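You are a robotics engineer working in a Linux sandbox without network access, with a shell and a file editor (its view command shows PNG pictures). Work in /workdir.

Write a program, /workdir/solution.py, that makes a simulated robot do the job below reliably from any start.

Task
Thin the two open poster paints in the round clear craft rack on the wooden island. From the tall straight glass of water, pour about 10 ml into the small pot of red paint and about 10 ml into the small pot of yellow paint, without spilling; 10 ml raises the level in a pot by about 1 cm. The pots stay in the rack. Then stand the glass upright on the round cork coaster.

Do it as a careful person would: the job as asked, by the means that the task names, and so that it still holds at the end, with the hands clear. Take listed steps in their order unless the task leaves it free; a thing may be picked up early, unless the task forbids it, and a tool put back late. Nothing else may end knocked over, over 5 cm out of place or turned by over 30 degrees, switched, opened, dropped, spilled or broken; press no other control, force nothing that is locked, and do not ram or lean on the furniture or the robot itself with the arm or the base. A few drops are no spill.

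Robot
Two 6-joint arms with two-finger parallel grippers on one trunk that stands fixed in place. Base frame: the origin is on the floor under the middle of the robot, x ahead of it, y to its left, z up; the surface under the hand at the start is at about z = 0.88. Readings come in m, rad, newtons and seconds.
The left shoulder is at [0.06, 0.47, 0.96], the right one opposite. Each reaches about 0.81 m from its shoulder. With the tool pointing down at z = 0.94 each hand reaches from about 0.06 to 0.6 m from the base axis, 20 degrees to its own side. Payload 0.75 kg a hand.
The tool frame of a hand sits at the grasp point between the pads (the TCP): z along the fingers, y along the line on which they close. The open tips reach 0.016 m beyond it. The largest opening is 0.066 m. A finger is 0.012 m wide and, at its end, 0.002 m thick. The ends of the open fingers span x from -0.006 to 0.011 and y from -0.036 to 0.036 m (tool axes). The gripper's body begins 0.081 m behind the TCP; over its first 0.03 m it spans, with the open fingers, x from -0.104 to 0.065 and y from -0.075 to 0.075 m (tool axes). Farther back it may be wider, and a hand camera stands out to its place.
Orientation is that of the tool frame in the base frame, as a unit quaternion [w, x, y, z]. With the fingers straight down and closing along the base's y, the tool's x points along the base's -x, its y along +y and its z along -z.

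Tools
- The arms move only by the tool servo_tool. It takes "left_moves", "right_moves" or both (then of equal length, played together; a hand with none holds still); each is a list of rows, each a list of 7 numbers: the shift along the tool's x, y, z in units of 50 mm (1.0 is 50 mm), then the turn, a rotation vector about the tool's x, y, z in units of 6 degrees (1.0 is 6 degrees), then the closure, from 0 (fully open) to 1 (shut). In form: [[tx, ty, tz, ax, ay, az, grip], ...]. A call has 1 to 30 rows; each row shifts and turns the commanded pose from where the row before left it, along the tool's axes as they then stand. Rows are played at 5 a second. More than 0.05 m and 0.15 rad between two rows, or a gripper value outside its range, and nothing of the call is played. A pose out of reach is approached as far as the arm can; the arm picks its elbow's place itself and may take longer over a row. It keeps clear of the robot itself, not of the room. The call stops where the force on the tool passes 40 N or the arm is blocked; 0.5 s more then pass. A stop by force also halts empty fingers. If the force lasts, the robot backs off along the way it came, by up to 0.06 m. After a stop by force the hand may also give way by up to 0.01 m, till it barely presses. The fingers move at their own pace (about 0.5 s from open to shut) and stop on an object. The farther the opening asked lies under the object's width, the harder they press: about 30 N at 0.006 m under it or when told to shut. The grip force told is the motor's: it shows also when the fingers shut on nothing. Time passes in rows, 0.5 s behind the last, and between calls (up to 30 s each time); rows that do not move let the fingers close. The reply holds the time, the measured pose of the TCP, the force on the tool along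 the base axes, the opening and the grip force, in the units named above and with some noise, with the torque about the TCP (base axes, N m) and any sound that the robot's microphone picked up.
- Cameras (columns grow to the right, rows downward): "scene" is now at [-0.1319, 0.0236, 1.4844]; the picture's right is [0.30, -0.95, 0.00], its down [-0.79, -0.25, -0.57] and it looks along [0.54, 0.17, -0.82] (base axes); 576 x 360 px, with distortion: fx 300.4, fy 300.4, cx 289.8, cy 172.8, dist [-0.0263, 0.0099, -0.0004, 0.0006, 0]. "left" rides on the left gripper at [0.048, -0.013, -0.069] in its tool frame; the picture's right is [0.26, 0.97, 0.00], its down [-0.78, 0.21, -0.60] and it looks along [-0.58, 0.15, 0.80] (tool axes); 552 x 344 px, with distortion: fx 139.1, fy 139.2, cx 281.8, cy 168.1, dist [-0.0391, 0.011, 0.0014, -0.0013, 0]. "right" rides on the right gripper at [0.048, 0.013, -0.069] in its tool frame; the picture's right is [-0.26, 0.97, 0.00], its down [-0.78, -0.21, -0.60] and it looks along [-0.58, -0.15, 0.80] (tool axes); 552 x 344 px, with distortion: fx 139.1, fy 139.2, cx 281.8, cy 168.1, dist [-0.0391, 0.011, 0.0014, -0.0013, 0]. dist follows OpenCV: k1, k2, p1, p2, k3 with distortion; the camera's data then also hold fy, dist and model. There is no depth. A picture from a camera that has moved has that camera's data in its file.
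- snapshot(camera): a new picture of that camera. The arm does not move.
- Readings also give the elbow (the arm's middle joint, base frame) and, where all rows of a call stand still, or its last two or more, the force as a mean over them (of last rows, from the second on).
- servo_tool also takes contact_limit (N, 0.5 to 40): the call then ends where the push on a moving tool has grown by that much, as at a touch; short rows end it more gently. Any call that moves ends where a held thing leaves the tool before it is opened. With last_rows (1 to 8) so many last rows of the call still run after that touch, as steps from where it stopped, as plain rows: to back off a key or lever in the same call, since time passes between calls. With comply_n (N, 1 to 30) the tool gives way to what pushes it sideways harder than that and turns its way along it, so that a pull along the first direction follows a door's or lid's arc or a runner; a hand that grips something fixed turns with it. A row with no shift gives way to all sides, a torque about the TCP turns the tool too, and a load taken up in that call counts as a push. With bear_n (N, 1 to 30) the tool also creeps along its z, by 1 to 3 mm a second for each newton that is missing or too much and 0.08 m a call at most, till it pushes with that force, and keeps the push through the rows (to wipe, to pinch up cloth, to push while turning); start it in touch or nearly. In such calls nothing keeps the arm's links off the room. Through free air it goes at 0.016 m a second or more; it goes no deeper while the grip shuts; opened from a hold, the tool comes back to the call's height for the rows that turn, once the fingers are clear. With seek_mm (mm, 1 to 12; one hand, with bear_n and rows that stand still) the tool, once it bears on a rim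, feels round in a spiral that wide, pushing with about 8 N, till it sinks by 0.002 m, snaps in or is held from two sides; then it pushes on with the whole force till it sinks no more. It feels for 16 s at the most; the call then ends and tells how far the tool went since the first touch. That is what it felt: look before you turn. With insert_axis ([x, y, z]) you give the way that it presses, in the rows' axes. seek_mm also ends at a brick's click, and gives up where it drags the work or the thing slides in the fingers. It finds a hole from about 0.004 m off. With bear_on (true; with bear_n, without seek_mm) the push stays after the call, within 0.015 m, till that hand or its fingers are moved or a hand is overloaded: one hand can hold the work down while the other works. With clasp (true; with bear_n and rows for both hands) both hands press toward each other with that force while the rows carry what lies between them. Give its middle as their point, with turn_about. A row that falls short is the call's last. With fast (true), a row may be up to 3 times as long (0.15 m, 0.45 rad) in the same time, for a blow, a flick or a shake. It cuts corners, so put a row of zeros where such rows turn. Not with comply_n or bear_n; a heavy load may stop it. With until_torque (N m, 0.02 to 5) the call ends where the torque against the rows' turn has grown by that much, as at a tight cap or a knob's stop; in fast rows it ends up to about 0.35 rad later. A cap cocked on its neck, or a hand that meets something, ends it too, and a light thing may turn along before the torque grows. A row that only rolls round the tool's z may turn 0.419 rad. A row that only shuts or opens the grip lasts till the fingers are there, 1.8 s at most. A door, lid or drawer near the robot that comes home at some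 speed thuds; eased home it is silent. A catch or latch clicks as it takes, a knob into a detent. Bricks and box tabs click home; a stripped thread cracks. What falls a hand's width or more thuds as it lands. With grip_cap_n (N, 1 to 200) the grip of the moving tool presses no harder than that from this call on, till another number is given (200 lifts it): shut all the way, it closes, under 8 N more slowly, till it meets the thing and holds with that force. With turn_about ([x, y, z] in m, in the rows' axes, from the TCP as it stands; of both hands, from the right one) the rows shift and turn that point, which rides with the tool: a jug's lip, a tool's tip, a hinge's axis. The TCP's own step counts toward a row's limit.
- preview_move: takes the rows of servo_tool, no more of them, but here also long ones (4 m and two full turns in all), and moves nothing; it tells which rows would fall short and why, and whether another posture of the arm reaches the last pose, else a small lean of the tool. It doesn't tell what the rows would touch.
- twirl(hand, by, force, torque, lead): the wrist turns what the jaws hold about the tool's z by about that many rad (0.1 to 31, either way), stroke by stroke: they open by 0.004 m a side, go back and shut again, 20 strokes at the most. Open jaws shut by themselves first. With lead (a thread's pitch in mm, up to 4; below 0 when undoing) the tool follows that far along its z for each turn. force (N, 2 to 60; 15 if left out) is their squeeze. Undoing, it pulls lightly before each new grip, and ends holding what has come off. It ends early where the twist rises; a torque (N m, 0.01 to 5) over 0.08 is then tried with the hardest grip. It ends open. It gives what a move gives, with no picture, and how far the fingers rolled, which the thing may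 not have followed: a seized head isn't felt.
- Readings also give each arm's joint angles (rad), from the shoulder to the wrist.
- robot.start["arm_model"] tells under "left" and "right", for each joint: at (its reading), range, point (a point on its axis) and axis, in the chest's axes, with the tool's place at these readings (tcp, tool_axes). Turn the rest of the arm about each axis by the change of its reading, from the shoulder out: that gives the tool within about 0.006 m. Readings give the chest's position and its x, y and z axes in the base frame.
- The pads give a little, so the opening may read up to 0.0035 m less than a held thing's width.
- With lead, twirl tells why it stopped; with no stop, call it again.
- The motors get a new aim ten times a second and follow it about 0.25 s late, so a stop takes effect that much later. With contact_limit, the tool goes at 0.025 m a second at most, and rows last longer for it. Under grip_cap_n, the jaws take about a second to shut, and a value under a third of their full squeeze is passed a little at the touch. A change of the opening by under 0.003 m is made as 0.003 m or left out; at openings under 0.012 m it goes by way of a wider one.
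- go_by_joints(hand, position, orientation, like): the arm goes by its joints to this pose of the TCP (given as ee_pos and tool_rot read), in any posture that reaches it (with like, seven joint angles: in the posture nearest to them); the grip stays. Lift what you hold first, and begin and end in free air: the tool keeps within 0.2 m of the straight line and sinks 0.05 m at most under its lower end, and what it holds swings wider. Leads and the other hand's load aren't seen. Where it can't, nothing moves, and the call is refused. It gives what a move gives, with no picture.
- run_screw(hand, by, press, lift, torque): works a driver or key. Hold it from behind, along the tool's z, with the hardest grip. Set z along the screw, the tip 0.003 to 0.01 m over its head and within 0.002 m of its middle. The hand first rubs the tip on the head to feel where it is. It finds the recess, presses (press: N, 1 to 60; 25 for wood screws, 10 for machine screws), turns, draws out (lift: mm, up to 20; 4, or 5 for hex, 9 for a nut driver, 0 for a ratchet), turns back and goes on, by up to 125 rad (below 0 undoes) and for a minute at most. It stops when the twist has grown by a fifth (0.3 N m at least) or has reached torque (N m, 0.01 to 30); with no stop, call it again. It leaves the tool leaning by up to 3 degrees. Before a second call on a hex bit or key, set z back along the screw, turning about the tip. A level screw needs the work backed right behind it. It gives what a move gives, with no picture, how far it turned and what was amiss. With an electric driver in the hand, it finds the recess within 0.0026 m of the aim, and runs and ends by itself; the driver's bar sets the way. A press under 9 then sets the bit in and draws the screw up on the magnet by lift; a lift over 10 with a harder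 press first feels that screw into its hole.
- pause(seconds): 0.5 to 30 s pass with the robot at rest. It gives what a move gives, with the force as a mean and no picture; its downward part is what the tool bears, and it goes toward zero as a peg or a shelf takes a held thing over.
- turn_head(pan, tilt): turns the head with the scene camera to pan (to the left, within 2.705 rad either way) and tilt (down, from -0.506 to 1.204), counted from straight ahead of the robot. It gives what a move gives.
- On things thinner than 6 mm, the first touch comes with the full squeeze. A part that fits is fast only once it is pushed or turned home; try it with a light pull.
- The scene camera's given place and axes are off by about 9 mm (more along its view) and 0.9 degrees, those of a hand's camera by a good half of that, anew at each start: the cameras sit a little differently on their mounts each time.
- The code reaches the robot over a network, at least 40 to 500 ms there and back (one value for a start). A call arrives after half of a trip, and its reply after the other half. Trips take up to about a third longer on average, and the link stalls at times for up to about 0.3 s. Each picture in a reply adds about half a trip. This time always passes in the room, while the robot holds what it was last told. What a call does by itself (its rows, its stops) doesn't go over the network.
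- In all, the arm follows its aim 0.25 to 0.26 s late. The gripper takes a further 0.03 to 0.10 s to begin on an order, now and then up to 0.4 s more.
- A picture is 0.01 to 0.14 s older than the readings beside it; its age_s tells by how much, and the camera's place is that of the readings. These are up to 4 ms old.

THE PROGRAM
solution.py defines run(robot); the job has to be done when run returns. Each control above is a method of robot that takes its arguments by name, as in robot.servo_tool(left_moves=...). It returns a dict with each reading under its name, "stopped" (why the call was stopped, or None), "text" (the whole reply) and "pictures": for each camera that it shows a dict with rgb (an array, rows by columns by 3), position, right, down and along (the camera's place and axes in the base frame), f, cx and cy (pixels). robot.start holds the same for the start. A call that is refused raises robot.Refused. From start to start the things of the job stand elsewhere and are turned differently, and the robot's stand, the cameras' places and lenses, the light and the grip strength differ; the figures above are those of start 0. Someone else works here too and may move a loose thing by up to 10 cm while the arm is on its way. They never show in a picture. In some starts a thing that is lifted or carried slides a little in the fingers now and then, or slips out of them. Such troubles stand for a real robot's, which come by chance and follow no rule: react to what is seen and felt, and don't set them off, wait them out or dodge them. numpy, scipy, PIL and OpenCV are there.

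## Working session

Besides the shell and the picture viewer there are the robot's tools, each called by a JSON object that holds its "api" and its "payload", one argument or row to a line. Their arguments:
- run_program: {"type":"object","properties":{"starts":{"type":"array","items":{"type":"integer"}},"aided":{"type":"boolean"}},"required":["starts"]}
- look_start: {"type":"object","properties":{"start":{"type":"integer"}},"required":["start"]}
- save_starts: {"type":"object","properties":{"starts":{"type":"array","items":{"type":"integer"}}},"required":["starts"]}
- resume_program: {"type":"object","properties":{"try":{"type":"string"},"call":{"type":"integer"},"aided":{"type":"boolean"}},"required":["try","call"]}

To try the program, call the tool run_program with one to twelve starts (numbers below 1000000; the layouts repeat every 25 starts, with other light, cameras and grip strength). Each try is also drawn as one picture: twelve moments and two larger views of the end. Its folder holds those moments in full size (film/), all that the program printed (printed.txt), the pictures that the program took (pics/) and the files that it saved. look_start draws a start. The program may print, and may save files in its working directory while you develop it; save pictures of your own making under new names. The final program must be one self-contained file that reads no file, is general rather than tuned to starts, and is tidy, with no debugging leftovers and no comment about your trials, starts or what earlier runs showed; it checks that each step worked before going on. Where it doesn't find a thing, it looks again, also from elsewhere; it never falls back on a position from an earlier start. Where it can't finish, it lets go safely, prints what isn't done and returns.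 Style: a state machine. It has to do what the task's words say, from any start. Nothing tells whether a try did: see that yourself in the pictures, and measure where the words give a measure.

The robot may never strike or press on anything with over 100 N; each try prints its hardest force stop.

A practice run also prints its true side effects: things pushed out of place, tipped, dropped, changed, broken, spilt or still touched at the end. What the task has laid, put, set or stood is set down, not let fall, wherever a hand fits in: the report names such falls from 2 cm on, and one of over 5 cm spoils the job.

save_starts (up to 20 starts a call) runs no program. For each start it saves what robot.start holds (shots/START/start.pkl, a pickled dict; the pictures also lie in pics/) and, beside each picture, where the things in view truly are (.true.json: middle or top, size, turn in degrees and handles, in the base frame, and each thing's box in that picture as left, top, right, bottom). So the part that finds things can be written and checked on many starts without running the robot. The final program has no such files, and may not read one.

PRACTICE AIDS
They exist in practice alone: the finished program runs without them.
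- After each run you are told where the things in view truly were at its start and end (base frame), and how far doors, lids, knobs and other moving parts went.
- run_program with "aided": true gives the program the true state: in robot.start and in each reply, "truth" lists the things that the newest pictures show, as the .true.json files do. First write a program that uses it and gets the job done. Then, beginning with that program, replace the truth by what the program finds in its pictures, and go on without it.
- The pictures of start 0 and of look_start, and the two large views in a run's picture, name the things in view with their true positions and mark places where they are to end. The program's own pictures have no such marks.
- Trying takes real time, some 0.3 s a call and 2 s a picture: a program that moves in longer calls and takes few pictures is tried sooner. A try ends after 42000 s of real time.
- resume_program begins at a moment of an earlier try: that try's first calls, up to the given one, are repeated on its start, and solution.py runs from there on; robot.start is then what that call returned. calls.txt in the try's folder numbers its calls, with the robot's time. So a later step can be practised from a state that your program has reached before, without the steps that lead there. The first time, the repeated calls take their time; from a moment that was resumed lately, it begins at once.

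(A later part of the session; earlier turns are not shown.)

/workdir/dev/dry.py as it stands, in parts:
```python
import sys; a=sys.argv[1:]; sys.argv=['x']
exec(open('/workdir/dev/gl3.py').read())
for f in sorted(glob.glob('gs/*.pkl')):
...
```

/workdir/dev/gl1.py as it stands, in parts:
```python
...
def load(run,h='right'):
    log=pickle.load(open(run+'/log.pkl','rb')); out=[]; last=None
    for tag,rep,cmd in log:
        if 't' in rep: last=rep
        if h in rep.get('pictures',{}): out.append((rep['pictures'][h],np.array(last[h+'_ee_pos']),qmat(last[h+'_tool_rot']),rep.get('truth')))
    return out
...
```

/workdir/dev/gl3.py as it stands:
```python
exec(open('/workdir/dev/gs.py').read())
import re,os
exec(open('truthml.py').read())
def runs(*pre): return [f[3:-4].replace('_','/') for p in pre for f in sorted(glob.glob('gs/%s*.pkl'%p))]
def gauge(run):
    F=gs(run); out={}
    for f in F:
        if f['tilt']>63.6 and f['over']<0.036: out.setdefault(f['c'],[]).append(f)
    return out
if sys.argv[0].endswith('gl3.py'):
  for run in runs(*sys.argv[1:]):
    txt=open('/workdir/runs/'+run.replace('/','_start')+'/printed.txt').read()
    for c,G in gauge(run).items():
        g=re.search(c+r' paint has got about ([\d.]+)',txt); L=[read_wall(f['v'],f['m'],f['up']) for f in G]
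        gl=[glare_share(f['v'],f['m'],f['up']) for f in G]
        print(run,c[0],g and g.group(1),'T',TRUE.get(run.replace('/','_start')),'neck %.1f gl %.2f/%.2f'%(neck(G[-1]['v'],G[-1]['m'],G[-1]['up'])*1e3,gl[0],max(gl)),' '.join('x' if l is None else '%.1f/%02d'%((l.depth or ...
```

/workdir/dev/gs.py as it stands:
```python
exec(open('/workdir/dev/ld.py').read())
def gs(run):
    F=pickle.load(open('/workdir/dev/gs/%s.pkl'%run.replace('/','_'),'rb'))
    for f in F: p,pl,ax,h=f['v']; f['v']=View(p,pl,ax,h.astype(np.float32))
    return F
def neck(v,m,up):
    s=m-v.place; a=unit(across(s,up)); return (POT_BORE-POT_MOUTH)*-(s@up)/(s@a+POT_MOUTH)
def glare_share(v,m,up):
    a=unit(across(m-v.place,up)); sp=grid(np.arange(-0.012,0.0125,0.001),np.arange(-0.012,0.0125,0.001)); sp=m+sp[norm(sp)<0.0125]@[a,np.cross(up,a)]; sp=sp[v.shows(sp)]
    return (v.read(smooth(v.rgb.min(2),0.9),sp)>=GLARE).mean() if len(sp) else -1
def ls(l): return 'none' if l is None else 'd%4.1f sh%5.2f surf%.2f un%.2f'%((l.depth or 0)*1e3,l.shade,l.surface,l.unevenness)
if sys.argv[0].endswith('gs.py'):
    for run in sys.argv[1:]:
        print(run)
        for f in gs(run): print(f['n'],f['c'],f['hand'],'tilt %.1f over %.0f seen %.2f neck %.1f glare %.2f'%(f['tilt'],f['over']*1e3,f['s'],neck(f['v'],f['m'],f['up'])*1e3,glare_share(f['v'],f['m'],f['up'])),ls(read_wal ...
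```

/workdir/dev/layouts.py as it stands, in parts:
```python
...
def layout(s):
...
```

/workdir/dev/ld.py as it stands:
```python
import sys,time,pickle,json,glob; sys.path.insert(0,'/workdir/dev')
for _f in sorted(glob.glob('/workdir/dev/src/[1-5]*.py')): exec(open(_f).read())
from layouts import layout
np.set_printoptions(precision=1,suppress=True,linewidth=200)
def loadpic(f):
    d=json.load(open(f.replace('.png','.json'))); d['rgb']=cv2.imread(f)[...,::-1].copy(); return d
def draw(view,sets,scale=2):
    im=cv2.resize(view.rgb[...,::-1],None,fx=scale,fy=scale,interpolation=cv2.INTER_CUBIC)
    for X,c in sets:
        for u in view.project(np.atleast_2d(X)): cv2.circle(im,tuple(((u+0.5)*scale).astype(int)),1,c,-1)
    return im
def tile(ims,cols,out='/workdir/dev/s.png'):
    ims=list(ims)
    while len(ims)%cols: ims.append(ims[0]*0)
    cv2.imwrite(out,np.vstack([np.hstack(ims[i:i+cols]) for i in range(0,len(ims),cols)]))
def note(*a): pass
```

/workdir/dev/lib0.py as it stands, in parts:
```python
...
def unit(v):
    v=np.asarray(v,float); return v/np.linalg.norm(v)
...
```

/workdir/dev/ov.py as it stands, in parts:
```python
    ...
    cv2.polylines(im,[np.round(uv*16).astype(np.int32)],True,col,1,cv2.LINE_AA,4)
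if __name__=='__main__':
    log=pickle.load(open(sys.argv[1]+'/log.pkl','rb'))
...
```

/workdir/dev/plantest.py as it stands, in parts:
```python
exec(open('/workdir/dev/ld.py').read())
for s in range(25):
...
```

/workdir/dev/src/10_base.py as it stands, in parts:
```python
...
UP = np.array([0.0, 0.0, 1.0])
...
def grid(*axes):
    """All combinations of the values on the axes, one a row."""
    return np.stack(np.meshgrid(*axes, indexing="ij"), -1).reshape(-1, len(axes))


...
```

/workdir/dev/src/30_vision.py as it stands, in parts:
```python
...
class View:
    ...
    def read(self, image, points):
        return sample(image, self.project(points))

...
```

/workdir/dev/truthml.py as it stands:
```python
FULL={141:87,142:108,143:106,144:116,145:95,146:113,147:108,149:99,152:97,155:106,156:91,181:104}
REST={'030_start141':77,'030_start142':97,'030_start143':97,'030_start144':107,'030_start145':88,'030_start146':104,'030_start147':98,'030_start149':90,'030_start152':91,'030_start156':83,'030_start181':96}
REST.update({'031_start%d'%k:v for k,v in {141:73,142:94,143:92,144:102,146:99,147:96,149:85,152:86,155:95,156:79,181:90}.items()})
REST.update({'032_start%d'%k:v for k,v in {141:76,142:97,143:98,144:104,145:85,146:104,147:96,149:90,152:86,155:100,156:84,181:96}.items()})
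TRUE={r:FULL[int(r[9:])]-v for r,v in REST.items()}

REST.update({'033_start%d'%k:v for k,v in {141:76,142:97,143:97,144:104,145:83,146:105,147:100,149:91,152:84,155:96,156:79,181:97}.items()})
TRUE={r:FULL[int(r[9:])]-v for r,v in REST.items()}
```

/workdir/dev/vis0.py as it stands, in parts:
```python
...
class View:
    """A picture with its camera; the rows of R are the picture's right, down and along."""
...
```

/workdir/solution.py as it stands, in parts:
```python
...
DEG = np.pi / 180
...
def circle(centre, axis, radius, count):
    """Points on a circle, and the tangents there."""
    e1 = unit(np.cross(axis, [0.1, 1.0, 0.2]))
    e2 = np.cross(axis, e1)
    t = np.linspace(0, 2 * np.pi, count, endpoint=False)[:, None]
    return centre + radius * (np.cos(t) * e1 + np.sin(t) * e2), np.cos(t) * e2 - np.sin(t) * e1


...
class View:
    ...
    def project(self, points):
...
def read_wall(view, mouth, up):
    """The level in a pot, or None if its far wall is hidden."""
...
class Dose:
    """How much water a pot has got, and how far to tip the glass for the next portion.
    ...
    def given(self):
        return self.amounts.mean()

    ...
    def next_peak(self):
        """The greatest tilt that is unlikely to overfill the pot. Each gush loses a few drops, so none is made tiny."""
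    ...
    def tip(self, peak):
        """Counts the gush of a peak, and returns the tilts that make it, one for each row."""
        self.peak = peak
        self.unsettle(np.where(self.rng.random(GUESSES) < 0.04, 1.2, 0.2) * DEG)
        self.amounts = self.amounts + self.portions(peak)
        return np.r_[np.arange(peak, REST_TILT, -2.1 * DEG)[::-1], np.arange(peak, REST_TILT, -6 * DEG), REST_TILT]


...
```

{"api": "resume_program", "payload": {
  "try": "040_start238",
  "call": 176
}}

```text
start 238: the program ran to its end; ended at 326 s after 19 calls; force stops 0; side effects: highball tipped; highball is still touched; something was spilt; picture: runs/052_start238/film.png
truly, at the start (base frame, m): tall glass middle [0.379, -0.195, 0.955], turned 18.0 degrees; poster paint pot middle [0.424, 0.158, 0.92], turned -90.0 degrees; poster paint pot middle [0.439, 0.02, 0.92], turned -90.0 degrees; coaster middle [0.634, -0.211, 0.883], turned -128.0 degrees; paint pot lid middle [0.408, 0.11, 0.951], turned -90.0 degrees; paint pot lid middle [0.415, 0.063, 0.951], turned -90.0 degrees; paint pot lid middle [0.456, 0.08, 0.951], turned -90.0 degrees; poster paint pot middle [0.408, 0.11, 0.92], turned -90.0 degrees; glue cap middle [0.516, 0.12, 1.029], turned -90.0 degrees; poster paint pot middle [0.415, 0.063, 0.92], turned -90.0 degrees; glue cap middle [0.51, 0.188, 1.029], turned -90.0 degrees; wooden craft stick middle [0.489, 0.027, 0.983], turned -90.0 degrees; wooden craft stick middle [0.5, 0.026, 0.983], turned -90.0 degrees; poster paint pot middle [0.456, 0.08, 0.92], turned -90.0 degrees; wooden craft stick middle [0.511, 0.025, 0.984], turned -90.0 degrees; glue cap middle [0.546, 0.081, 1.023], turned -90.0 degrees
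truly, at the end (base frame, m): tall glass middle [0.357, 0.01, 0.971], turned -71.0 degrees; poster paint pot middle [0.424, 0.158, 0.92], turned -90.0 degrees; poster paint pot middle [0.439, 0.02, 0.92], turned -90.0 degrees; coaster middle [0.634, -0.211, 0.883], turned -128.0 degrees; paint pot lid middle [0.415, 0.063, 0.951], turned -90.0 degrees; poster paint pot middle [0.415, 0.063, 0.92], turned -90.0 degrees; paint pot lid middle [0.456, 0.08, 0.951], turned -90.0 degrees; paint pot lid middle [0.408, 0.11, 0.951], turned -90.0 degrees; wooden craft stick middle [0.489, 0.027, 0.982], turned -90.0 degrees; wooden craft stick middle [0.5, 0.026, 0.983], turned -90.0 degrees; poster paint pot middle [0.456, 0.08, 0.92], turned -90.0 degrees; poster paint pot middle [0.408, 0.11, 0.92], turned -90.0 degrees; wooden craft stick middle [0.511, 0.026, 0.984], turned -90.0 degrees; art brush middle [0.511, -0.017, 0.967], turned -90.0 degrees; wooden craft stick middle [0.522, 0.025, 0.984], turned -90.0 degrees; tacky glue bottle middle [0.516, 0.12, 0.956], turned -90.0 degrees
```

```bash
cd /workdir/dev; ls ../runs/051_start238/pics | grep png | tr '\n' ' '; cat > stv.py <<'EOF'
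import sys; a=sys.argv[1:]; sys.argv=['x']
exec(open('/workdir/dev/ld.py').read())
S=int(a[0]); cols=int(a[1]); span=int(a[2]); ims=[]
for spec in a[3:]:
    r,hand,c,cx,cy,last=spec.split(':')
    for f in sorted(glob.glob('/workdir/runs/%s/pics/*_%s.png'%(r.replace('/','_start'),hand)))[-int(last):]:
        v=View(loadpic(f)); ce=np.array([float(cx),float(cy)])
        up=v.axes@UP; ang=np.degrees(np.arctan2(up[0],-up[1])); M=cv2.getRotationMatrix2D(tuple(ce),ang,S/span); M[:,2]+=np.array([S/2,S*0.5])-ce
        im=cv2.warpAffine(np.ascontiguousarray(v.rgb[...,::-1]).astype(np.uint8),M,(S,S),flags=cv2.INTER_CUBIC); cv2.putText(im,r+' '+f.split('/')[-1][:3],(3,14),0,0.5,(255,255,255),1); ims.append(im)
tile(ims,cols); print(len(ims))
EOF
python stv.py 380 5 220 051/238:left:r:165:85:5 052/238:right:y:365:110:5
```

```text
108_left.png 109_left.png 112_left.png 113_left.png 115_left.png 116_left.png 118_left.png 119_left.png 121_left.png 122_left.png 124_left.png 125_left.png 128_left.png 10
```

View /workdir/dev/s.png

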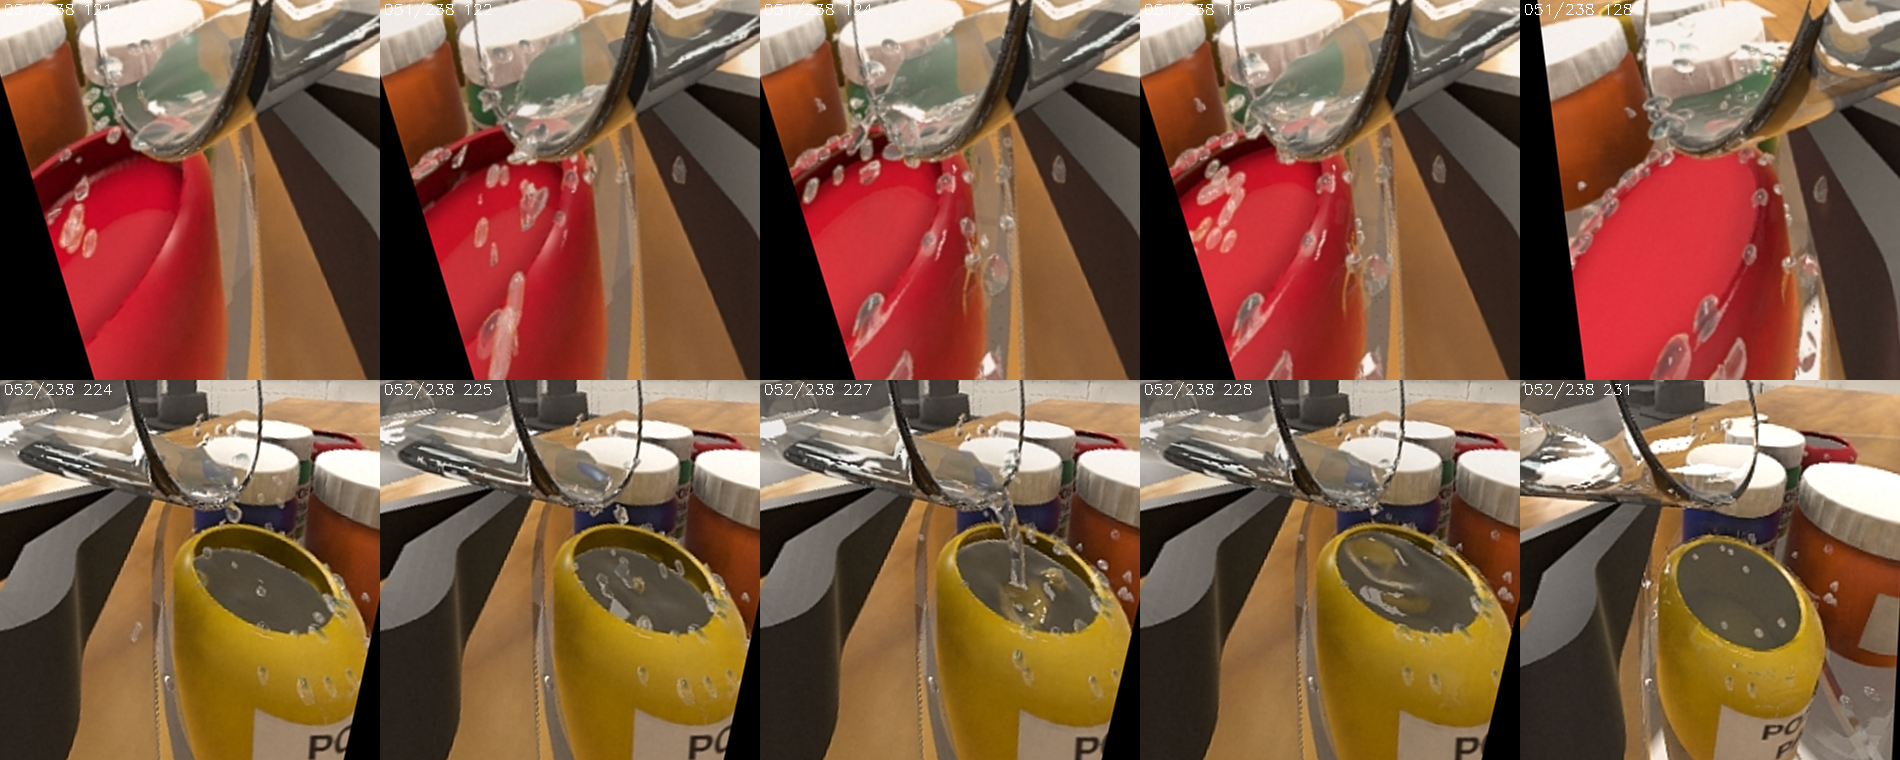

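```bash
cd /workdir/dev; cp solution_040.py ../solution.py; ls gs | cut -c1-3 | uniq -c | tr '\n' ' '; cat > drops.py <<'EOF'
# new drops round the pot for each gush, from cached gauge frames
import sys; a=sys.argv[1:]; sys.argv=['x']
exec(open('/workdir/dev/gl3.py').read())
from scipy import ndimage as ni
def newdrops(f0,f1):
    v0,v1=f0['v'],f1['v']; m,up=f1['m'],f1['up']
    A,B=v0.rgb.astype(np.float32),v1.rgb.astype(np.float32)
    def poly(P):
        k=np.zeros(A.shape[:2],np.uint8); cv2.fillConvexPoly(k,cv2.convexHull(np.round(v1.project(P)).astype(np.int32)),1); return k>0
    body=poly(np.vstack([circle(m-d*up,up,0.024,36)[0] for d in(-0.001,0.03)])); hole=poly(circle(m,up,0.0140,36)[0])
    reg=body&~hole&(cv2.dilate(v1.hidden,np.ones((5,5)))<0.5); reg[:4]=reg[-4:]=0; reg[:,:4]=reg[:,-4:]=0
    g=lambda X: cv2.GaussianBlur(np.log(X.sum(2)+40),(0,0),1.0)
    W=np.eye(2,3,dtype=np.float32); W[:,2]=v0.project(f0['m'][None])[0]-v1.project(m[None])[0]
    try: W=cv2.findTransformECC(g(B),g(A),W,cv2.MOTION_TRANSLATION,(3,30,1e-4),reg.astype(np.uint8),1)[1]
    except cv2.error: pass
    A=cv2.warpAffine(A,W,A.shape[1::-1],flags=cv2.INTER_LINEAR|cv2.WARP_INVERSE_MAP,borderMode=cv2.BORDER_REPLICATE)
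    a_,b_=(cv2.GaussianBlur(X.min(2),(0,0),0.7) for X in(A,B))
    d=(b_-cv2.dilate(a_,np.ones((5,5)))>14)&reg
    lab,n=ni.label(cv2.dilate(d.astype(np.uint8),np.ones((3,3))))
    n=int((ni.sum(d,lab,range(1,n+1))>=2).sum()) if n else 0
    return n,d,reg
def one(run):
    out=[]
    for c,G in gauge(run).items():
        D=None; prev=None
        for f in G:
            l=read_wall(f['v'],f['m'],f['up'])
            if l is None or D is None and (l.depth or 0)<0.007: break
            D=D or Dose(l); D.read(l); g=D.given()
            if prev is not None: out.append(dict(run=run,c=c,n=f['n'],hand=f['hand'],before=pg,after=g,over=prev['over']*1e3,drops=newdrops(prev,f)[0],peak=D.peak/DEG))
            D.tip(D.next_peak()); prev,pg=f,g
    return out
if __name__=='__main__' and a and a[0]=='all':
    from multiprocessing import Pool
    R=sum(Pool(2).map(one,runs('035','036','037','038','039','040')),[]); pickle.dump(R,open('drops.pkl','wb')); print(len(R))
elif __name__=='__main__' and a:
    ims=[]
    for spec in a:
        r,c=spec.split(':'); G=gauge(r)[{'r':'red','y':'yellow'}[c]][-7:]
        for f0,f1 in zip(G,G[1:]):
            n,d,reg=newdrops(f0,f1); im=np.ascontiguousarray(f1['v'].rgb[...,::-1]).astype(np.uint8); im[d]=(255,255,0)
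            ce=f1['v'].project(f1['m'][None])[0]; M=cv2.getRotationMatrix2D(tuple(ce),0,1.7); M[:,2]+=np.array([155,155])-ce
            im=cv2.warpAffine(im,M,(310,310)); cv2.putText(im,'%s %d: %d'%(r,f1['n'],n),(3,14),0,0.5,(255,255,255),1); ims.append(im)
    tile(ims,6)
EOF
python drops.py 040/238:r 040/238:y 040/236:y 040/240:y
```

```text
      2 030       1 031      12 032      12 033      12 034      12 035       4 036       2 037       4 038      12 039      12 040 
```

View /workdir/dev/s.png

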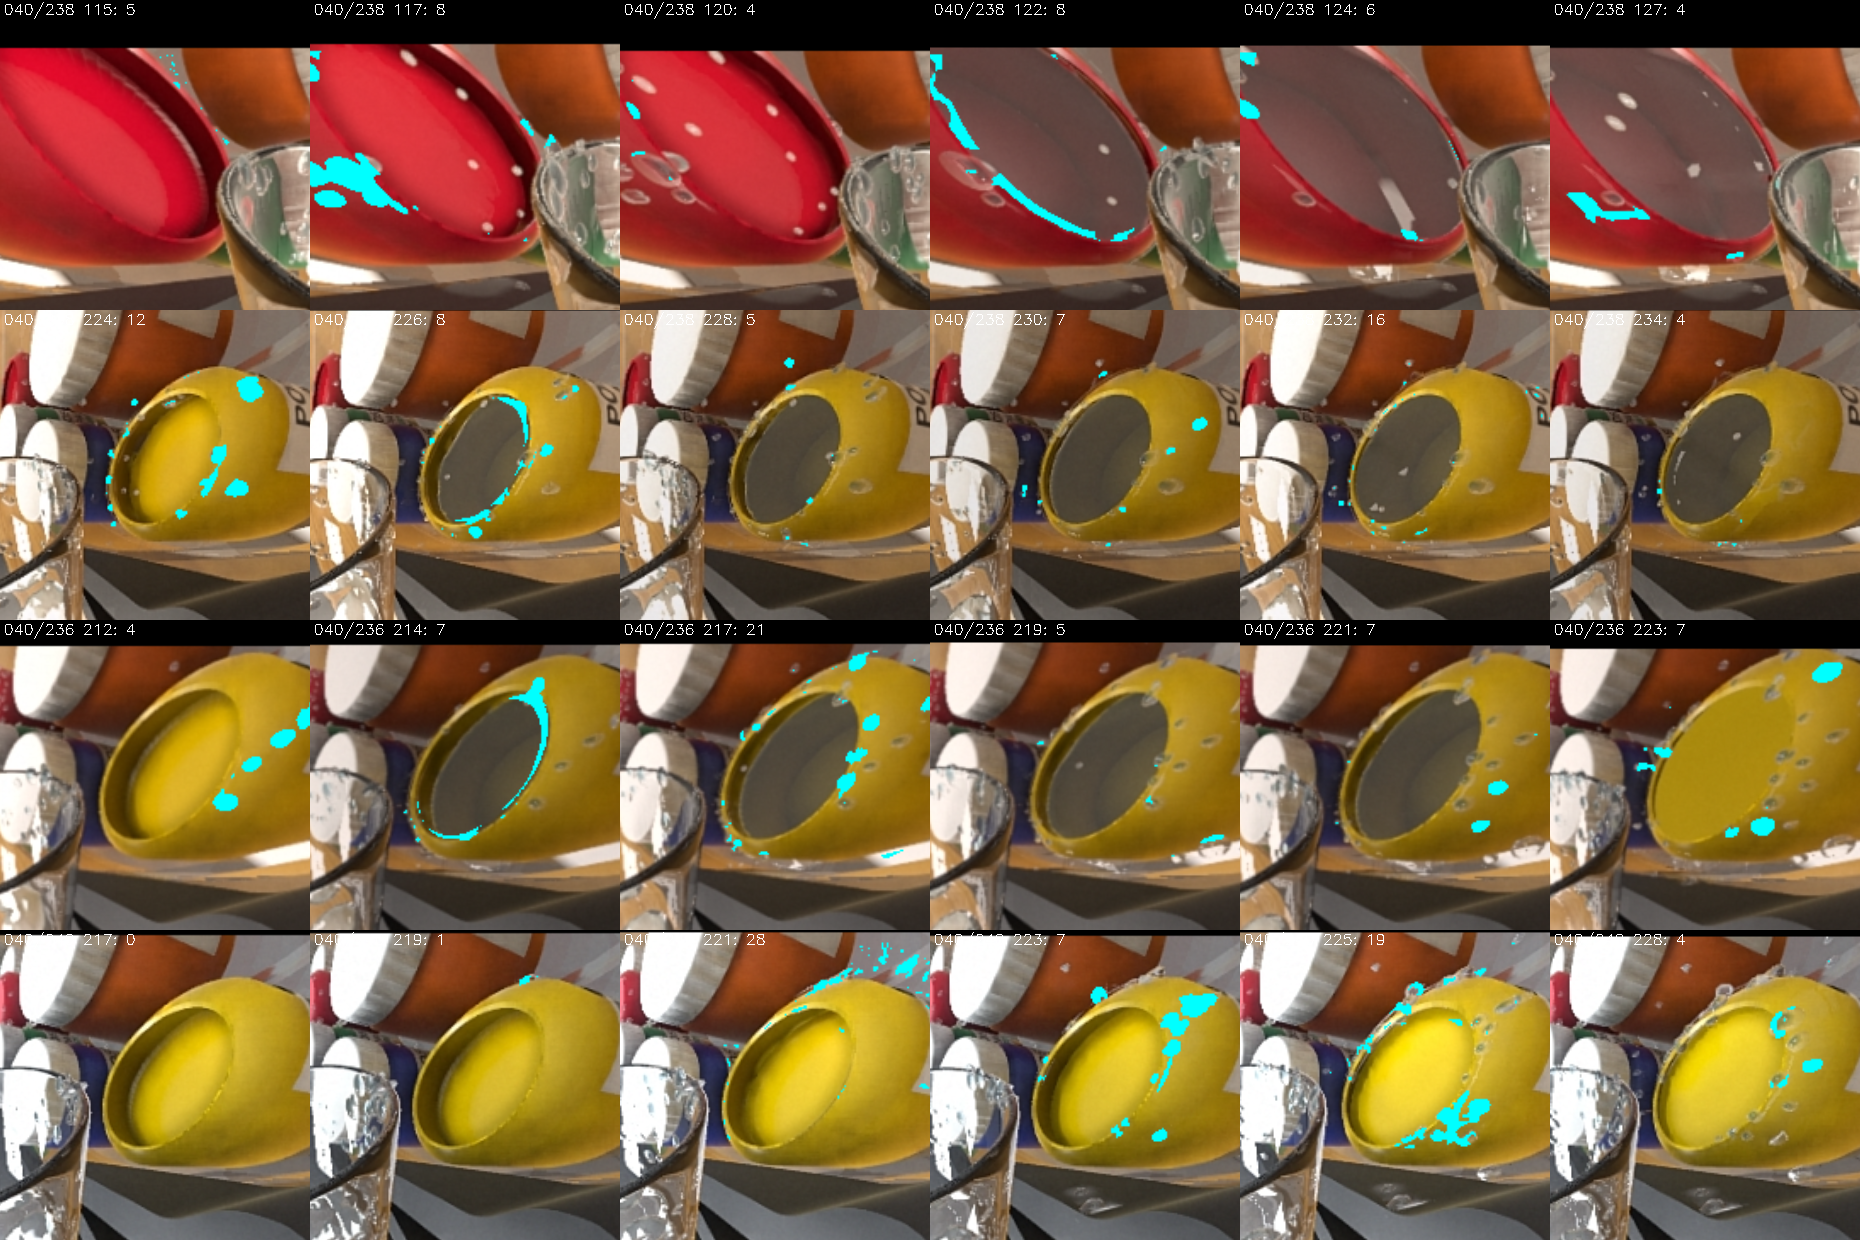

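```bash
cd /workdir/dev; cat > lastd.py <<'EOF'
# last gauge frame of each pour beside its difference from the first
import sys; a=sys.argv[1:]; sys.argv=['x']
exec(open('/workdir/dev/gl3.py').read())
ims=[]; S=320
for run in runs(*a):
    for c,G in gauge(run).items():
        f=G[-1]; v=f['v']; m,up=f['m'],f['up']; ahead=unit(m-v.place); side=unit(np.cross(ahead,up)); vu=np.cross(side,ahead)
        side=side*(1 if f['hand']=='right' else -1)
        g=grid(np.linspace(0.03,-0.035,S),np.linspace(-0.036,0.029,S)); P=m+g[:,:1]*vu+g[:,1:]*side
        uv=v.project(P).reshape(S,S,2).astype(np.float32)
        im=cv2.remap(np.ascontiguousarray(v.rgb[...,::-1]).astype(np.uint8),uv[...,0],uv[...,1],cv2.INTER_CUBIC)
        cv2.putText(im,'%s o%.0f'%(run,f['over']*1e3),(3,14),0,0.5,(255,255,255),1); ims.append(im)
tile(ims,6)
EOF
python lastd.py 040
```

```text
(no output)
```

View /workdir/dev/s.png

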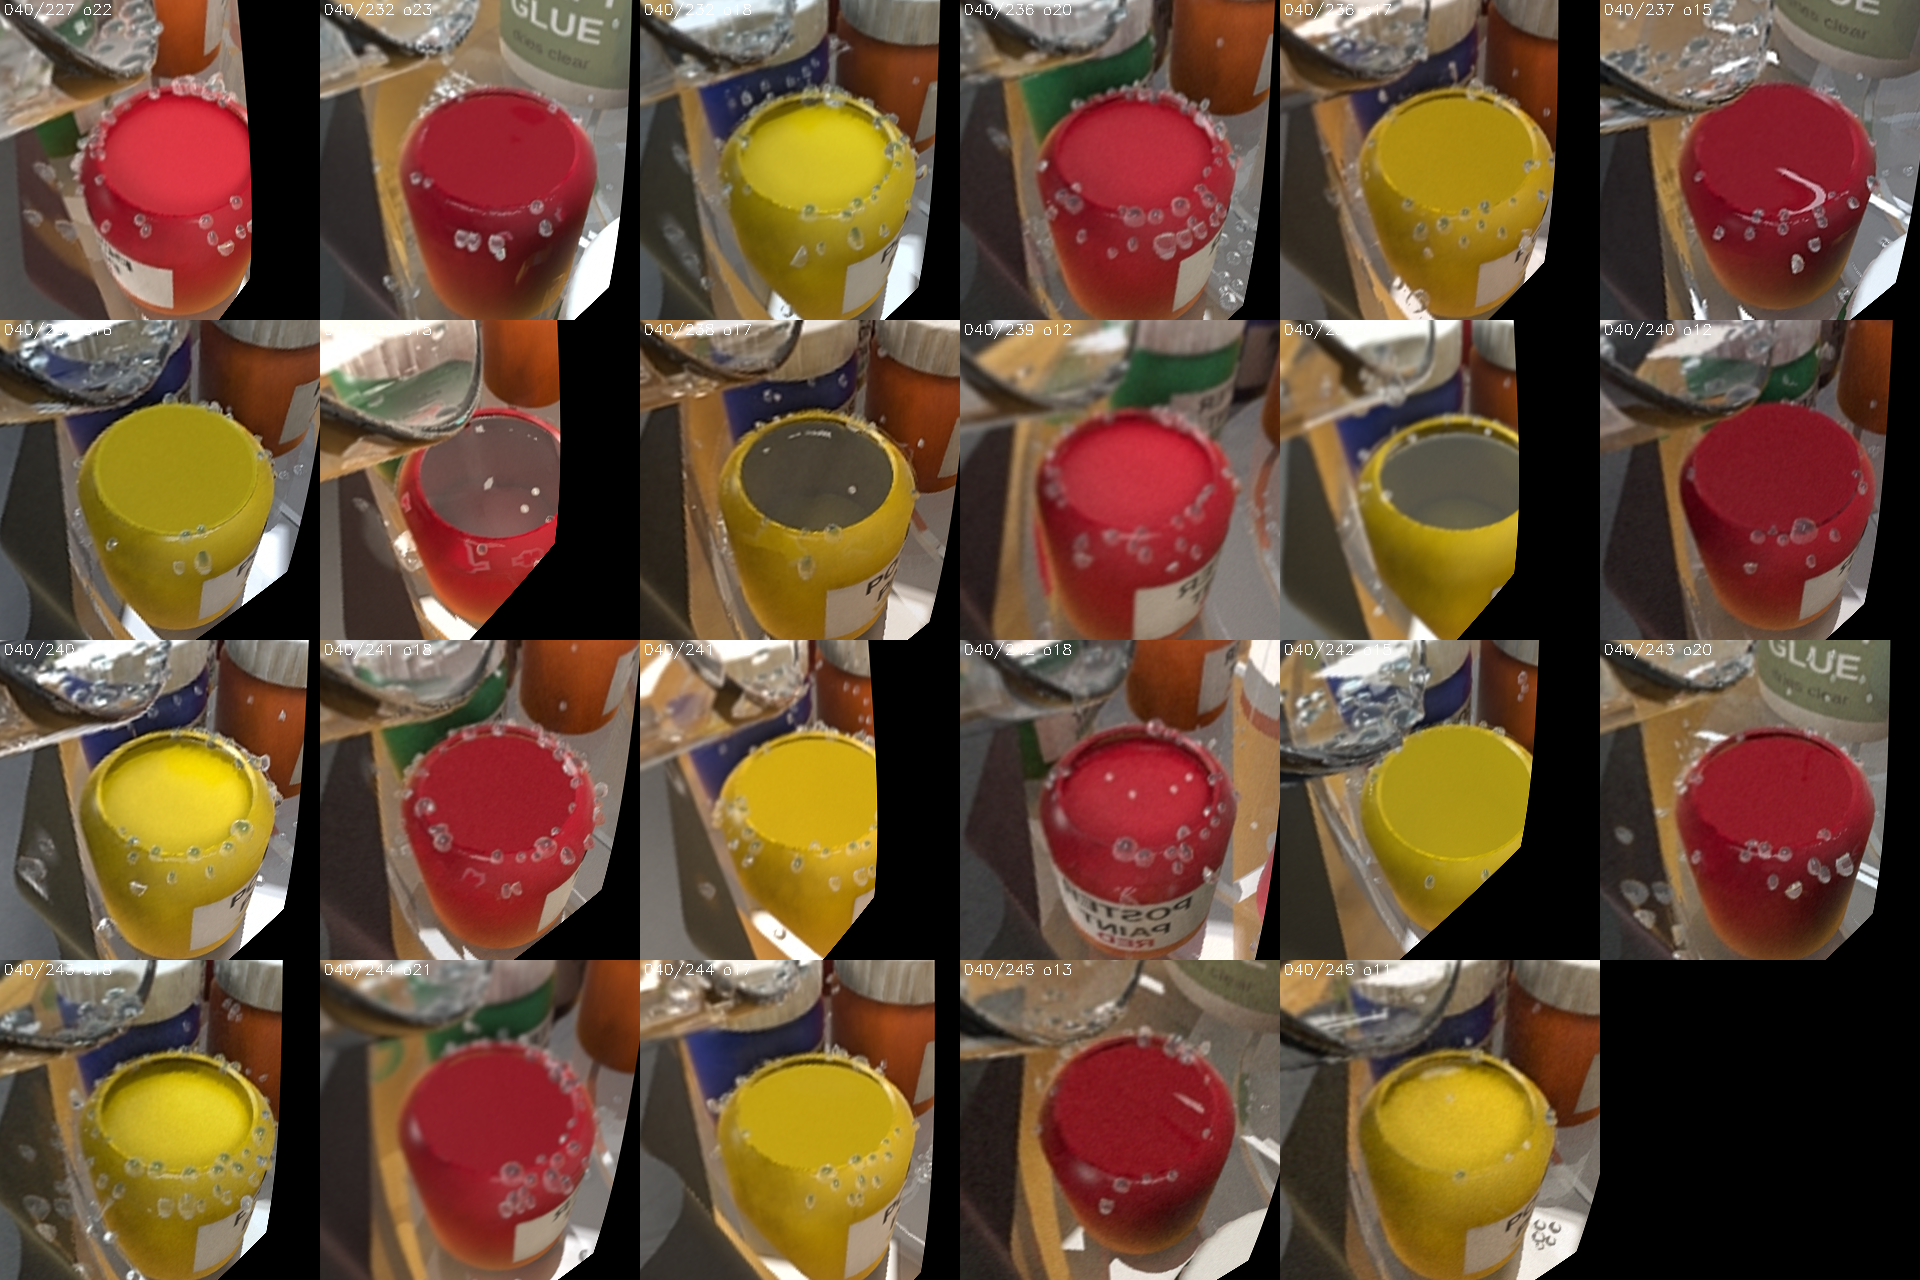

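```bash
cd /workdir/dev; cat layouts.py | head -30; cat > hl.py <<'EOF'
import sys; a=sys.argv[1:]; sys.argv=['x']
exec(open('/workdir/dev/ld.py').read())
def world_of(s):
    L=layout(s); print(L) if s==0 and 0 else None
    return L
print(layout(0))
EOF
python hl.py; python drops.py all; python - <<'EOF'
import pickle,numpy as np
R=pickle.load(open('/workdir/dev/drops.pkl','rb'))
d=np.array([r['drops'] for r in R]); amt=np.array([r['after']-r['before'] for r in R]); ov=np.array([r['over'] for r in R]); bef=np.array([r['before'] for r in R]); aft=amt+bef
wet=aft>0.45
print('dry',(~wet).sum(),np.median(d[~wet]),d[~wet].mean())
for lo,hi in((0,12),(12,14),(14,16),(16,18),(18,21),(21,40)):
    k=wet&(ov>=lo)&(ov<hi); print('over',lo,hi,k.sum(),np.median(d[k]),d[k].mean().round(1))
for lo,hi in((-1,.5),(.5,1),(1,1.5),(1.5,2.2),(2.2,3),(3,4),(4,10)):
    k=wet&(amt>=lo)&(amt<hi); print('amt',lo,hi,k.sum(),np.median(d[k]),d[k].mean().round(1))
for lo,hi in((-1,.45),(.45,2),(2,4),(4,6),(6,7.5),(7.5,10)):
    k=wet&(bef>=lo)&(bef<hi); print('before',lo,hi,k.sum(),np.median(d[k]),d[k].mean().round(1))
EOF
```

```text
import json,glob,numpy as np
def layout(s):
    T=[]
    for f in glob.glob(f'/workdir/shots/{s}/pics/*.true.json'): T+=json.load(open(f))['things']
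    def all_(n):
        out=[]
        for t in T:
            if t['name']==n and not any(np.allclose(t['centre'],o) for o in out): out.append(np.array(t['centre']))
        return out
    pots=all_('poster paint pot'); lids=[l for l in all_('paint pot lid') if l[2]>0.93]
    op=[p for p in pots if not any(np.linalg.norm(p[:2]-l[:2])<0.01 for l in lids)]
    op.sort(key=lambda p:p[1])
    g=all_('tall glass'); c=all_('coaster')
    return dict(yellow=op[0] if op else None,red=op[-1] if len(op)>1 else None,glass=g[0] if g else None,coaster=c[0] if c else None,loose=[l for l in all_('paint pot lid') if l[2]<0.9],all=T)
if __name__=='__main__':
    for s in range(25):
        L=layout(s); R=np.array([0.06,-0.47]); Lf=np.array([0.06,0.47])
        print(s,' '.join('%s %s R%.2f L%.2f |'%(k[0],np.round(L[k][:2],3),np.linalg.norm(L[k][:2]-R),np.linalg.norm(L[k][:2]-Lf)) if L[k] is not None else k+' ?' for k in('yellow','red','glass','coaster')))
    names={}
    for s in range(25):
        for t in layout(s)['all']: names.setdefault(t['name'],set()).add(s)
    for n in names: print(n,len(names[n]))
{'yellow': array([0.3, 0.1, 0.9]), 'red': array([0.3, 0.3, 0.9]), 'glass': array([ 0.4, -0.1,  1. ]), 'coaster': array([ 0.5, -0.1,  0.9]), 'loose': [], 'all': [{'name': 'tall glass', 'centre': [0.393, -0.059, 0.955], 'size': [0.064, 0.062, 0.15], 'yaw': 12.0, 'tilt': 0, 'foot_top_z': [0.88, 1.03], 'box': [375, 99, 417, 162]}, {'name': 'poster paint pot', 'centre': [0.328, 0.258, 0.92], 'size': [0.041, 0.041, 0.047], 'yaw': -90.0, 'tilt': 0, 'foot_top_z': [0.897, 0.944], 'box': [252, 123, 269, 146]}, {'name': 'poster paint pot', 'centre': [0.343, 0.12, 0.92], 'size': [0.041, 0.041, 0.047], 'yaw': -90.0, 'tilt': 0, 'foot_top_z': [0.897, 0.944], 'box': [307, 130, 324, 154]}, {'name':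 'coaster', 'centre': [0.522, -0.134, 0.883], 'size': [0.1, 0.1, 0.006], 'yaw': 153.0, 'tilt': 0, 'foot_top_z': [0.88, 0.886], 'box': [410, 109, 440, 137]}, {'name': 'paint pot lid', 'centre': [0.319, 0.163, 0.951], 'size': [0.039, 0.039, 0.013], 'yaw': -90.0, 'tilt': 0, 'foot_top_z': [0.944, 0.957], 'box': [287, 129, 304, 145]}, {'name': 'wooden craft stick', 'centre': [0.393, 0.127, 0.983], 'size': [0.018, 0.002, 0.175], 'yaw': -90.0, 'tilt': 14, 'foot_top_z': [0.895, 1.07], 'box': [307, 84, 332, 132]}, {'name': 'wooden craft stick', 'centre': [0.404, 0.126, 0.983], 'size': [0.018, 0.002, 0.175], 'yaw': -90.0, 'tilt': 11, 'foot_top_z': [0.896, 1.071], 'box': [315, 79, 327, 129]}, {'name': 'paint pot lid', 'centre': [0.312, 0.21, 0.951], 'size': [0.039, 0.039, 0.013], 'yaw': -90.0, 'tilt': 0, 'foot_top_z': [0.944, 0.957], 'box': [267, 127, 285, 143]}, {'name': 'glue cap', 'centre': [0.42, 0.22, 1.029], 'size': [0.022, 0.022, 0.028], 'yaw': -90.0, 'tilt': 0, 'foot_top_z': [1.015, 1.043], 'box': [286, 78, 290, 86]}, {'name': 'wooden craft stick', 'centre': [0.415, 0.125, 0.984], 'size': [0.018, 0.002, 0.175], 'yaw': -90.0, 'tilt': 9, 'foot_top_z': [0.896, 1.071], 'box': [317, 74, 328, 126]}, {'name': 'paint pot lid', 'centre': [0.361, 0.18, 0.951], 'size': [0.039, 0.039, 0.013], 'yaw': -90.0, 'tilt': 0, 'foot_top_z': [0.944, 0.957], 'box': [286, 115, 303, 131]}, {'name': 'wooden craft stick', 'centre': [0.426, 0.125, 0.984], 'size': [0.018, 0.002, 0.175], 'yaw': -90.0, 'tilt': 7, 'foot_top_z': [0.896, 1.072], 'box': [319, 70, 328, 124]}, {'name': 'glue cap', 'centre': [0.45, 0.181, 1.023], 'size': [0.022, 0.022, 0.028], 'yaw': -90.0, 'tilt': 0, 'foot_top_z': [1.009, 1.037], 'box': [300, 70, 309, 84]}, {'name': 'art brush', 'centre': [0.415, 0.083, 0.967], 'size': [0.01, 0.01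, 0.146], 'yaw': -90.0, 'tilt': 18, 'foot_top_z': [0.896, 1.038], 'box': [327, 90, 352, 128]}, {'name': 'poster paint pot', 'centre': [0.319, 0.163, 0.92], 'size': [0.041, 0.041, 0.047], 'yaw': -90.0, 'tilt': 0, 'foot_top_z': [0.897, 0.944], 'box': [287, 138, 304, 157]}, {'name': 'glue cap', 'centre': [0.414, 0.288, 1.029], 'size': [0.029, 0.029, 0.033], 'yaw': -90.0, 'tilt': 0, 'foot_top_z': [1.012, 1.045], 'box': [251, 67, 264, 85]}, {'name': 'tall glass', 'centre': [0.393, -0.059, 0.955], 'size': [0.064, 0.062, 0.15], 'yaw': 12.0, 'tilt': 0, 'foot_top_z': [0.88, 1.03], 'box': [294, 125, 336, 186]}, {'name': 'poster paint pot', 'centre': [0.328, 0.258, 0.92], 'size': [0.041, 0.041, 0.047], 'yaw': -90.0, 'tilt': 0, 'foot_top_z': [0.897, 0.944], 'box': [460, 64, 503, 94]}, {'name': 'poster paint pot', 'centre': [0.343, 0.12, 0.92], 'size': [0.041, 0.041, 0.047], 'yaw': -90.0, 'tilt': 0, 'foot_top_z': [0.897, 0.944], 'box': [374, 93, 408, 119]}, {'name': 'coaster', 'centre': [0.522, -0.134, 0.883], 'size': [0.1, 0.1, 0.006], 'yaw': 153.0, 'tilt': 0, 'foot_top_z': [0.88, 0.886], 'box': [272, 165, 302, 189]}, {'name': 'paint pot lid', 'centre': [0.319, 0.163, 0.951], 'size': [0.039, 0.039, 0.013], 'yaw': -90.0, 'tilt': 0, 'foot_top_z': [0.944, 0.957], 'box': [414, 77, 446, 103]}, {'name': 'wooden craft stick', 'centre': [0.393, 0.127, 0.983], 'size': [0.018, 0.002, 0.175], 'yaw': -90.0, 'tilt': 14, 'foot_top_z': [0.895, 1.07], 'box': [388, 121, 404, 130]}, {'name': 'wooden craft stick', 'centre': [0.404, 0.126, 0.983], 'size': [0.018, 0.002, 0.175], 'yaw': -90.0, 'tilt': 11, 'foot_top_z': [0.896, 1.071]}, {'name': 'paint pot lid', 'centre': [0.312, 0.21, 0.951], 'size': [0.039, 0.039, 0.013], 'yaw': -90.0, 'tilt': 0, 'foot_top_z': [0.944, 0.957], 'box': [445, 62, 484, 92]},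 {'name': 'glue cap', 'centre': [0.42, 0.22, 1.029], 'size': [0.022, 0.022, 0.028], 'yaw': -90.0, 'tilt': 0, 'foot_top_z': [1.015, 1.043]}, {'name': 'wooden craft stick', 'centre': [0.415, 0.125, 0.984], 'size': [0.018, 0.002, 0.175], 'yaw': -90.0, 'tilt': 9, 'foot_top_z': [0.896, 1.071]}, {'name': 'paint pot lid', 'centre': [0.361, 0.18, 0.951], 'size': [0.039, 0.039, 0.013], 'yaw': -90.0, 'tilt': 0, 'foot_top_z': [0.944, 0.957], 'box': [416, 100, 446, 123]}, {'name': 'wooden craft stick', 'centre': [0.426, 0.125, 0.984], 'size': [0.018, 0.002, 0.175], 'yaw': -90.0, 'tilt': 7, 'foot_top_z': [0.896, 1.072]}, {'name': 'glue cap', 'centre': [0.45, 0.181, 1.023], 'size': [0.022, 0.022, 0.028], 'yaw': -90.0, 'tilt': 0, 'foot_top_z': [1.009, 1.037]}, {'name': 'art brush', 'centre': [0.415, 0.083, 0.967], 'size': [0.01, 0.01, 0.146], 'yaw': -90.0, 'tilt': 18, 'foot_top_z': [0.896, 1.038]}, {'name': 'poster paint pot', 'centre': [0.319, 0.163, 0.92], 'size': [0.041, 0.041, 0.047], 'yaw': -90.0, 'tilt': 0, 'foot_top_z': [0.897, 0.944], 'box': [397, 74, 435, 102]}, {'name': 'glue cap', 'centre': [0.414, 0.288, 1.029], 'size': [0.029, 0.029, 0.033], 'yaw': -90.0, 'tilt': 0, 'foot_top_z': [1.012, 1.045]}, {'name': 'tall glass', 'centre': [0.393, -0.059, 0.955], 'size': [0.064, 0.062, 0.15], 'yaw': 12.0, 'tilt': 0, 'foot_top_z': [0.88, 1.03], 'box': [146, 120, 204, 140]}, {'name': 'poster paint pot', 'centre': [0.328, 0.258, 0.92], 'size': [0.041, 0.041, 0.047], 'yaw': -90.0, 'tilt': 0, 'foot_top_z': [0.897, 0.944], 'box': [315, 135, 335, 157]}, {'name': 'poster paint pot', 'centre': [0.343, 0.12, 0.92], 'size': [0.041, 0.041, 0.047], 'yaw': -90.0, 'tilt': 0, 'foot_top_z': [0.897, 0.944], 'box': [256, 125, 275, 149]}, {'name': 'coaster', 'centre': [0.522, -0.134, 0.883], 'size': [0.1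, 0.1, 0.006], 'yaw': 153.0, 'tilt': 0, 'foot_top_z': [0.88, 0.886]}, {'name': 'paint pot lid', 'centre': [0.319, 0.163, 0.951], 'size': [0.039, 0.039, 0.013], 'yaw': -90.0, 'tilt': 0, 'foot_top_z': [0.944, 0.957], 'box': [278, 127, 298, 147]}, {'name': 'wooden craft stick', 'centre': [0.393, 0.127, 0.983], 'size': [0.018, 0.002, 0.175], 'yaw': -90.0, 'tilt': 14, 'foot_top_z': [0.895, 1.07], 'box': [241, 153, 275, 201]}, {'name': 'wooden craft stick', 'centre': [0.404, 0.126, 0.983], 'size': [0.018, 0.002, 0.175], 'yaw': -90.0, 'tilt': 11, 'foot_top_z': [0.896, 1.071], 'box': [241, 173, 267, 206]}, {'name': 'paint pot lid', 'centre': [0.312, 0.21, 0.951], 'size': [0.039, 0.039, 0.013], 'yaw': -90.0, 'tilt': 0, 'foot_top_z': [0.944, 0.957], 'box': [300, 130, 321, 150]}, {'name': 'glue cap', 'centre': [0.42, 0.22, 1.029], 'size': [0.022, 0.022, 0.028], 'yaw': -90.0, 'tilt': 0, 'foot_top_z': [1.015, 1.043], 'box': [297, 195, 307, 211]}, {'name': 'wooden craft stick', 'centre': [0.415, 0.125, 0.984], 'size': [0.018, 0.002, 0.175], 'yaw': -90.0, 'tilt': 9, 'foot_top_z': [0.896, 1.071], 'box': [242, 160, 265, 211]}, {'name': 'paint pot lid', 'centre': [0.361, 0.18, 0.951], 'size': [0.039, 0.039, 0.013], 'yaw': -90.0, 'tilt': 0, 'foot_top_z': [0.944, 0.957], 'box': [281, 147, 299, 165]}, {'name': 'wooden craft stick', 'centre': [0.426, 0.125, 0.984], 'size': [0.018, 0.002, 0.175], 'yaw': -90.0, 'tilt': 7, 'foot_top_z': [0.896, 1.072], 'box': [242, 163, 263, 216]}, {'name': 'glue cap', 'centre': [0.45, 0.181, 1.023], 'size': [0.022, 0.022, 0.028], 'yaw': -90.0, 'tilt': 0, 'foot_top_z': [1.009, 1.037], 'box': [275, 200, 285, 215]}, {'name': 'art brush', 'centre': [0.415, 0.083, 0.967], 'size': [0.01, 0.01, 0.146], 'yaw': -90.0, 'tilt': 18, 'foot_top_z': [0.896, 1.038], 'box': [220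, 157, 257, 191]}, {'name': 'poster paint pot', 'centre': [0.319, 0.163, 0.92], 'size': [0.041, 0.041, 0.047], 'yaw': -90.0, 'tilt': 0, 'foot_top_z': [0.897, 0.944], 'box': [278, 121, 297, 134]}, {'name': 'glue cap', 'centre': [0.414, 0.288, 1.029], 'size': [0.029, 0.029, 0.033], 'yaw': -90.0, 'tilt': 0, 'foot_top_z': [1.012, 1.045], 'box': [324, 197, 335, 216]}]}
710
dry 259 1.0 2.7104247104247103
over 0 12 34 4.0 4.7
over 12 14 27 6.0 6.6
over 14 16 101 7.0 7.4
over 16 18 92 8.0 9.2
over 18 21 149 8.0 9.3
over 21 40 48 11.0 11.4
amt -1 0.5 56 6.0 7.5
amt 0.5 1 92 7.0 7.4
amt 1 1.5 83 8.0 8.6
amt 1.5 2.2 91 8.0 9.0
amt 2.2 3 42 8.0 8.7
amt 3 4 48 8.5 9.2
amt 4 10 37 11.0 11.6
before -1 0.45 85 8.0 8.6
before 0.45 2 80 7.5 7.6
before 2 4 58 8.0 8.9
before 4 6 57 7.0 8.6
before 6 7.5 58 8.0 8.4
before 7.5 10 110 8.0 9.1
```

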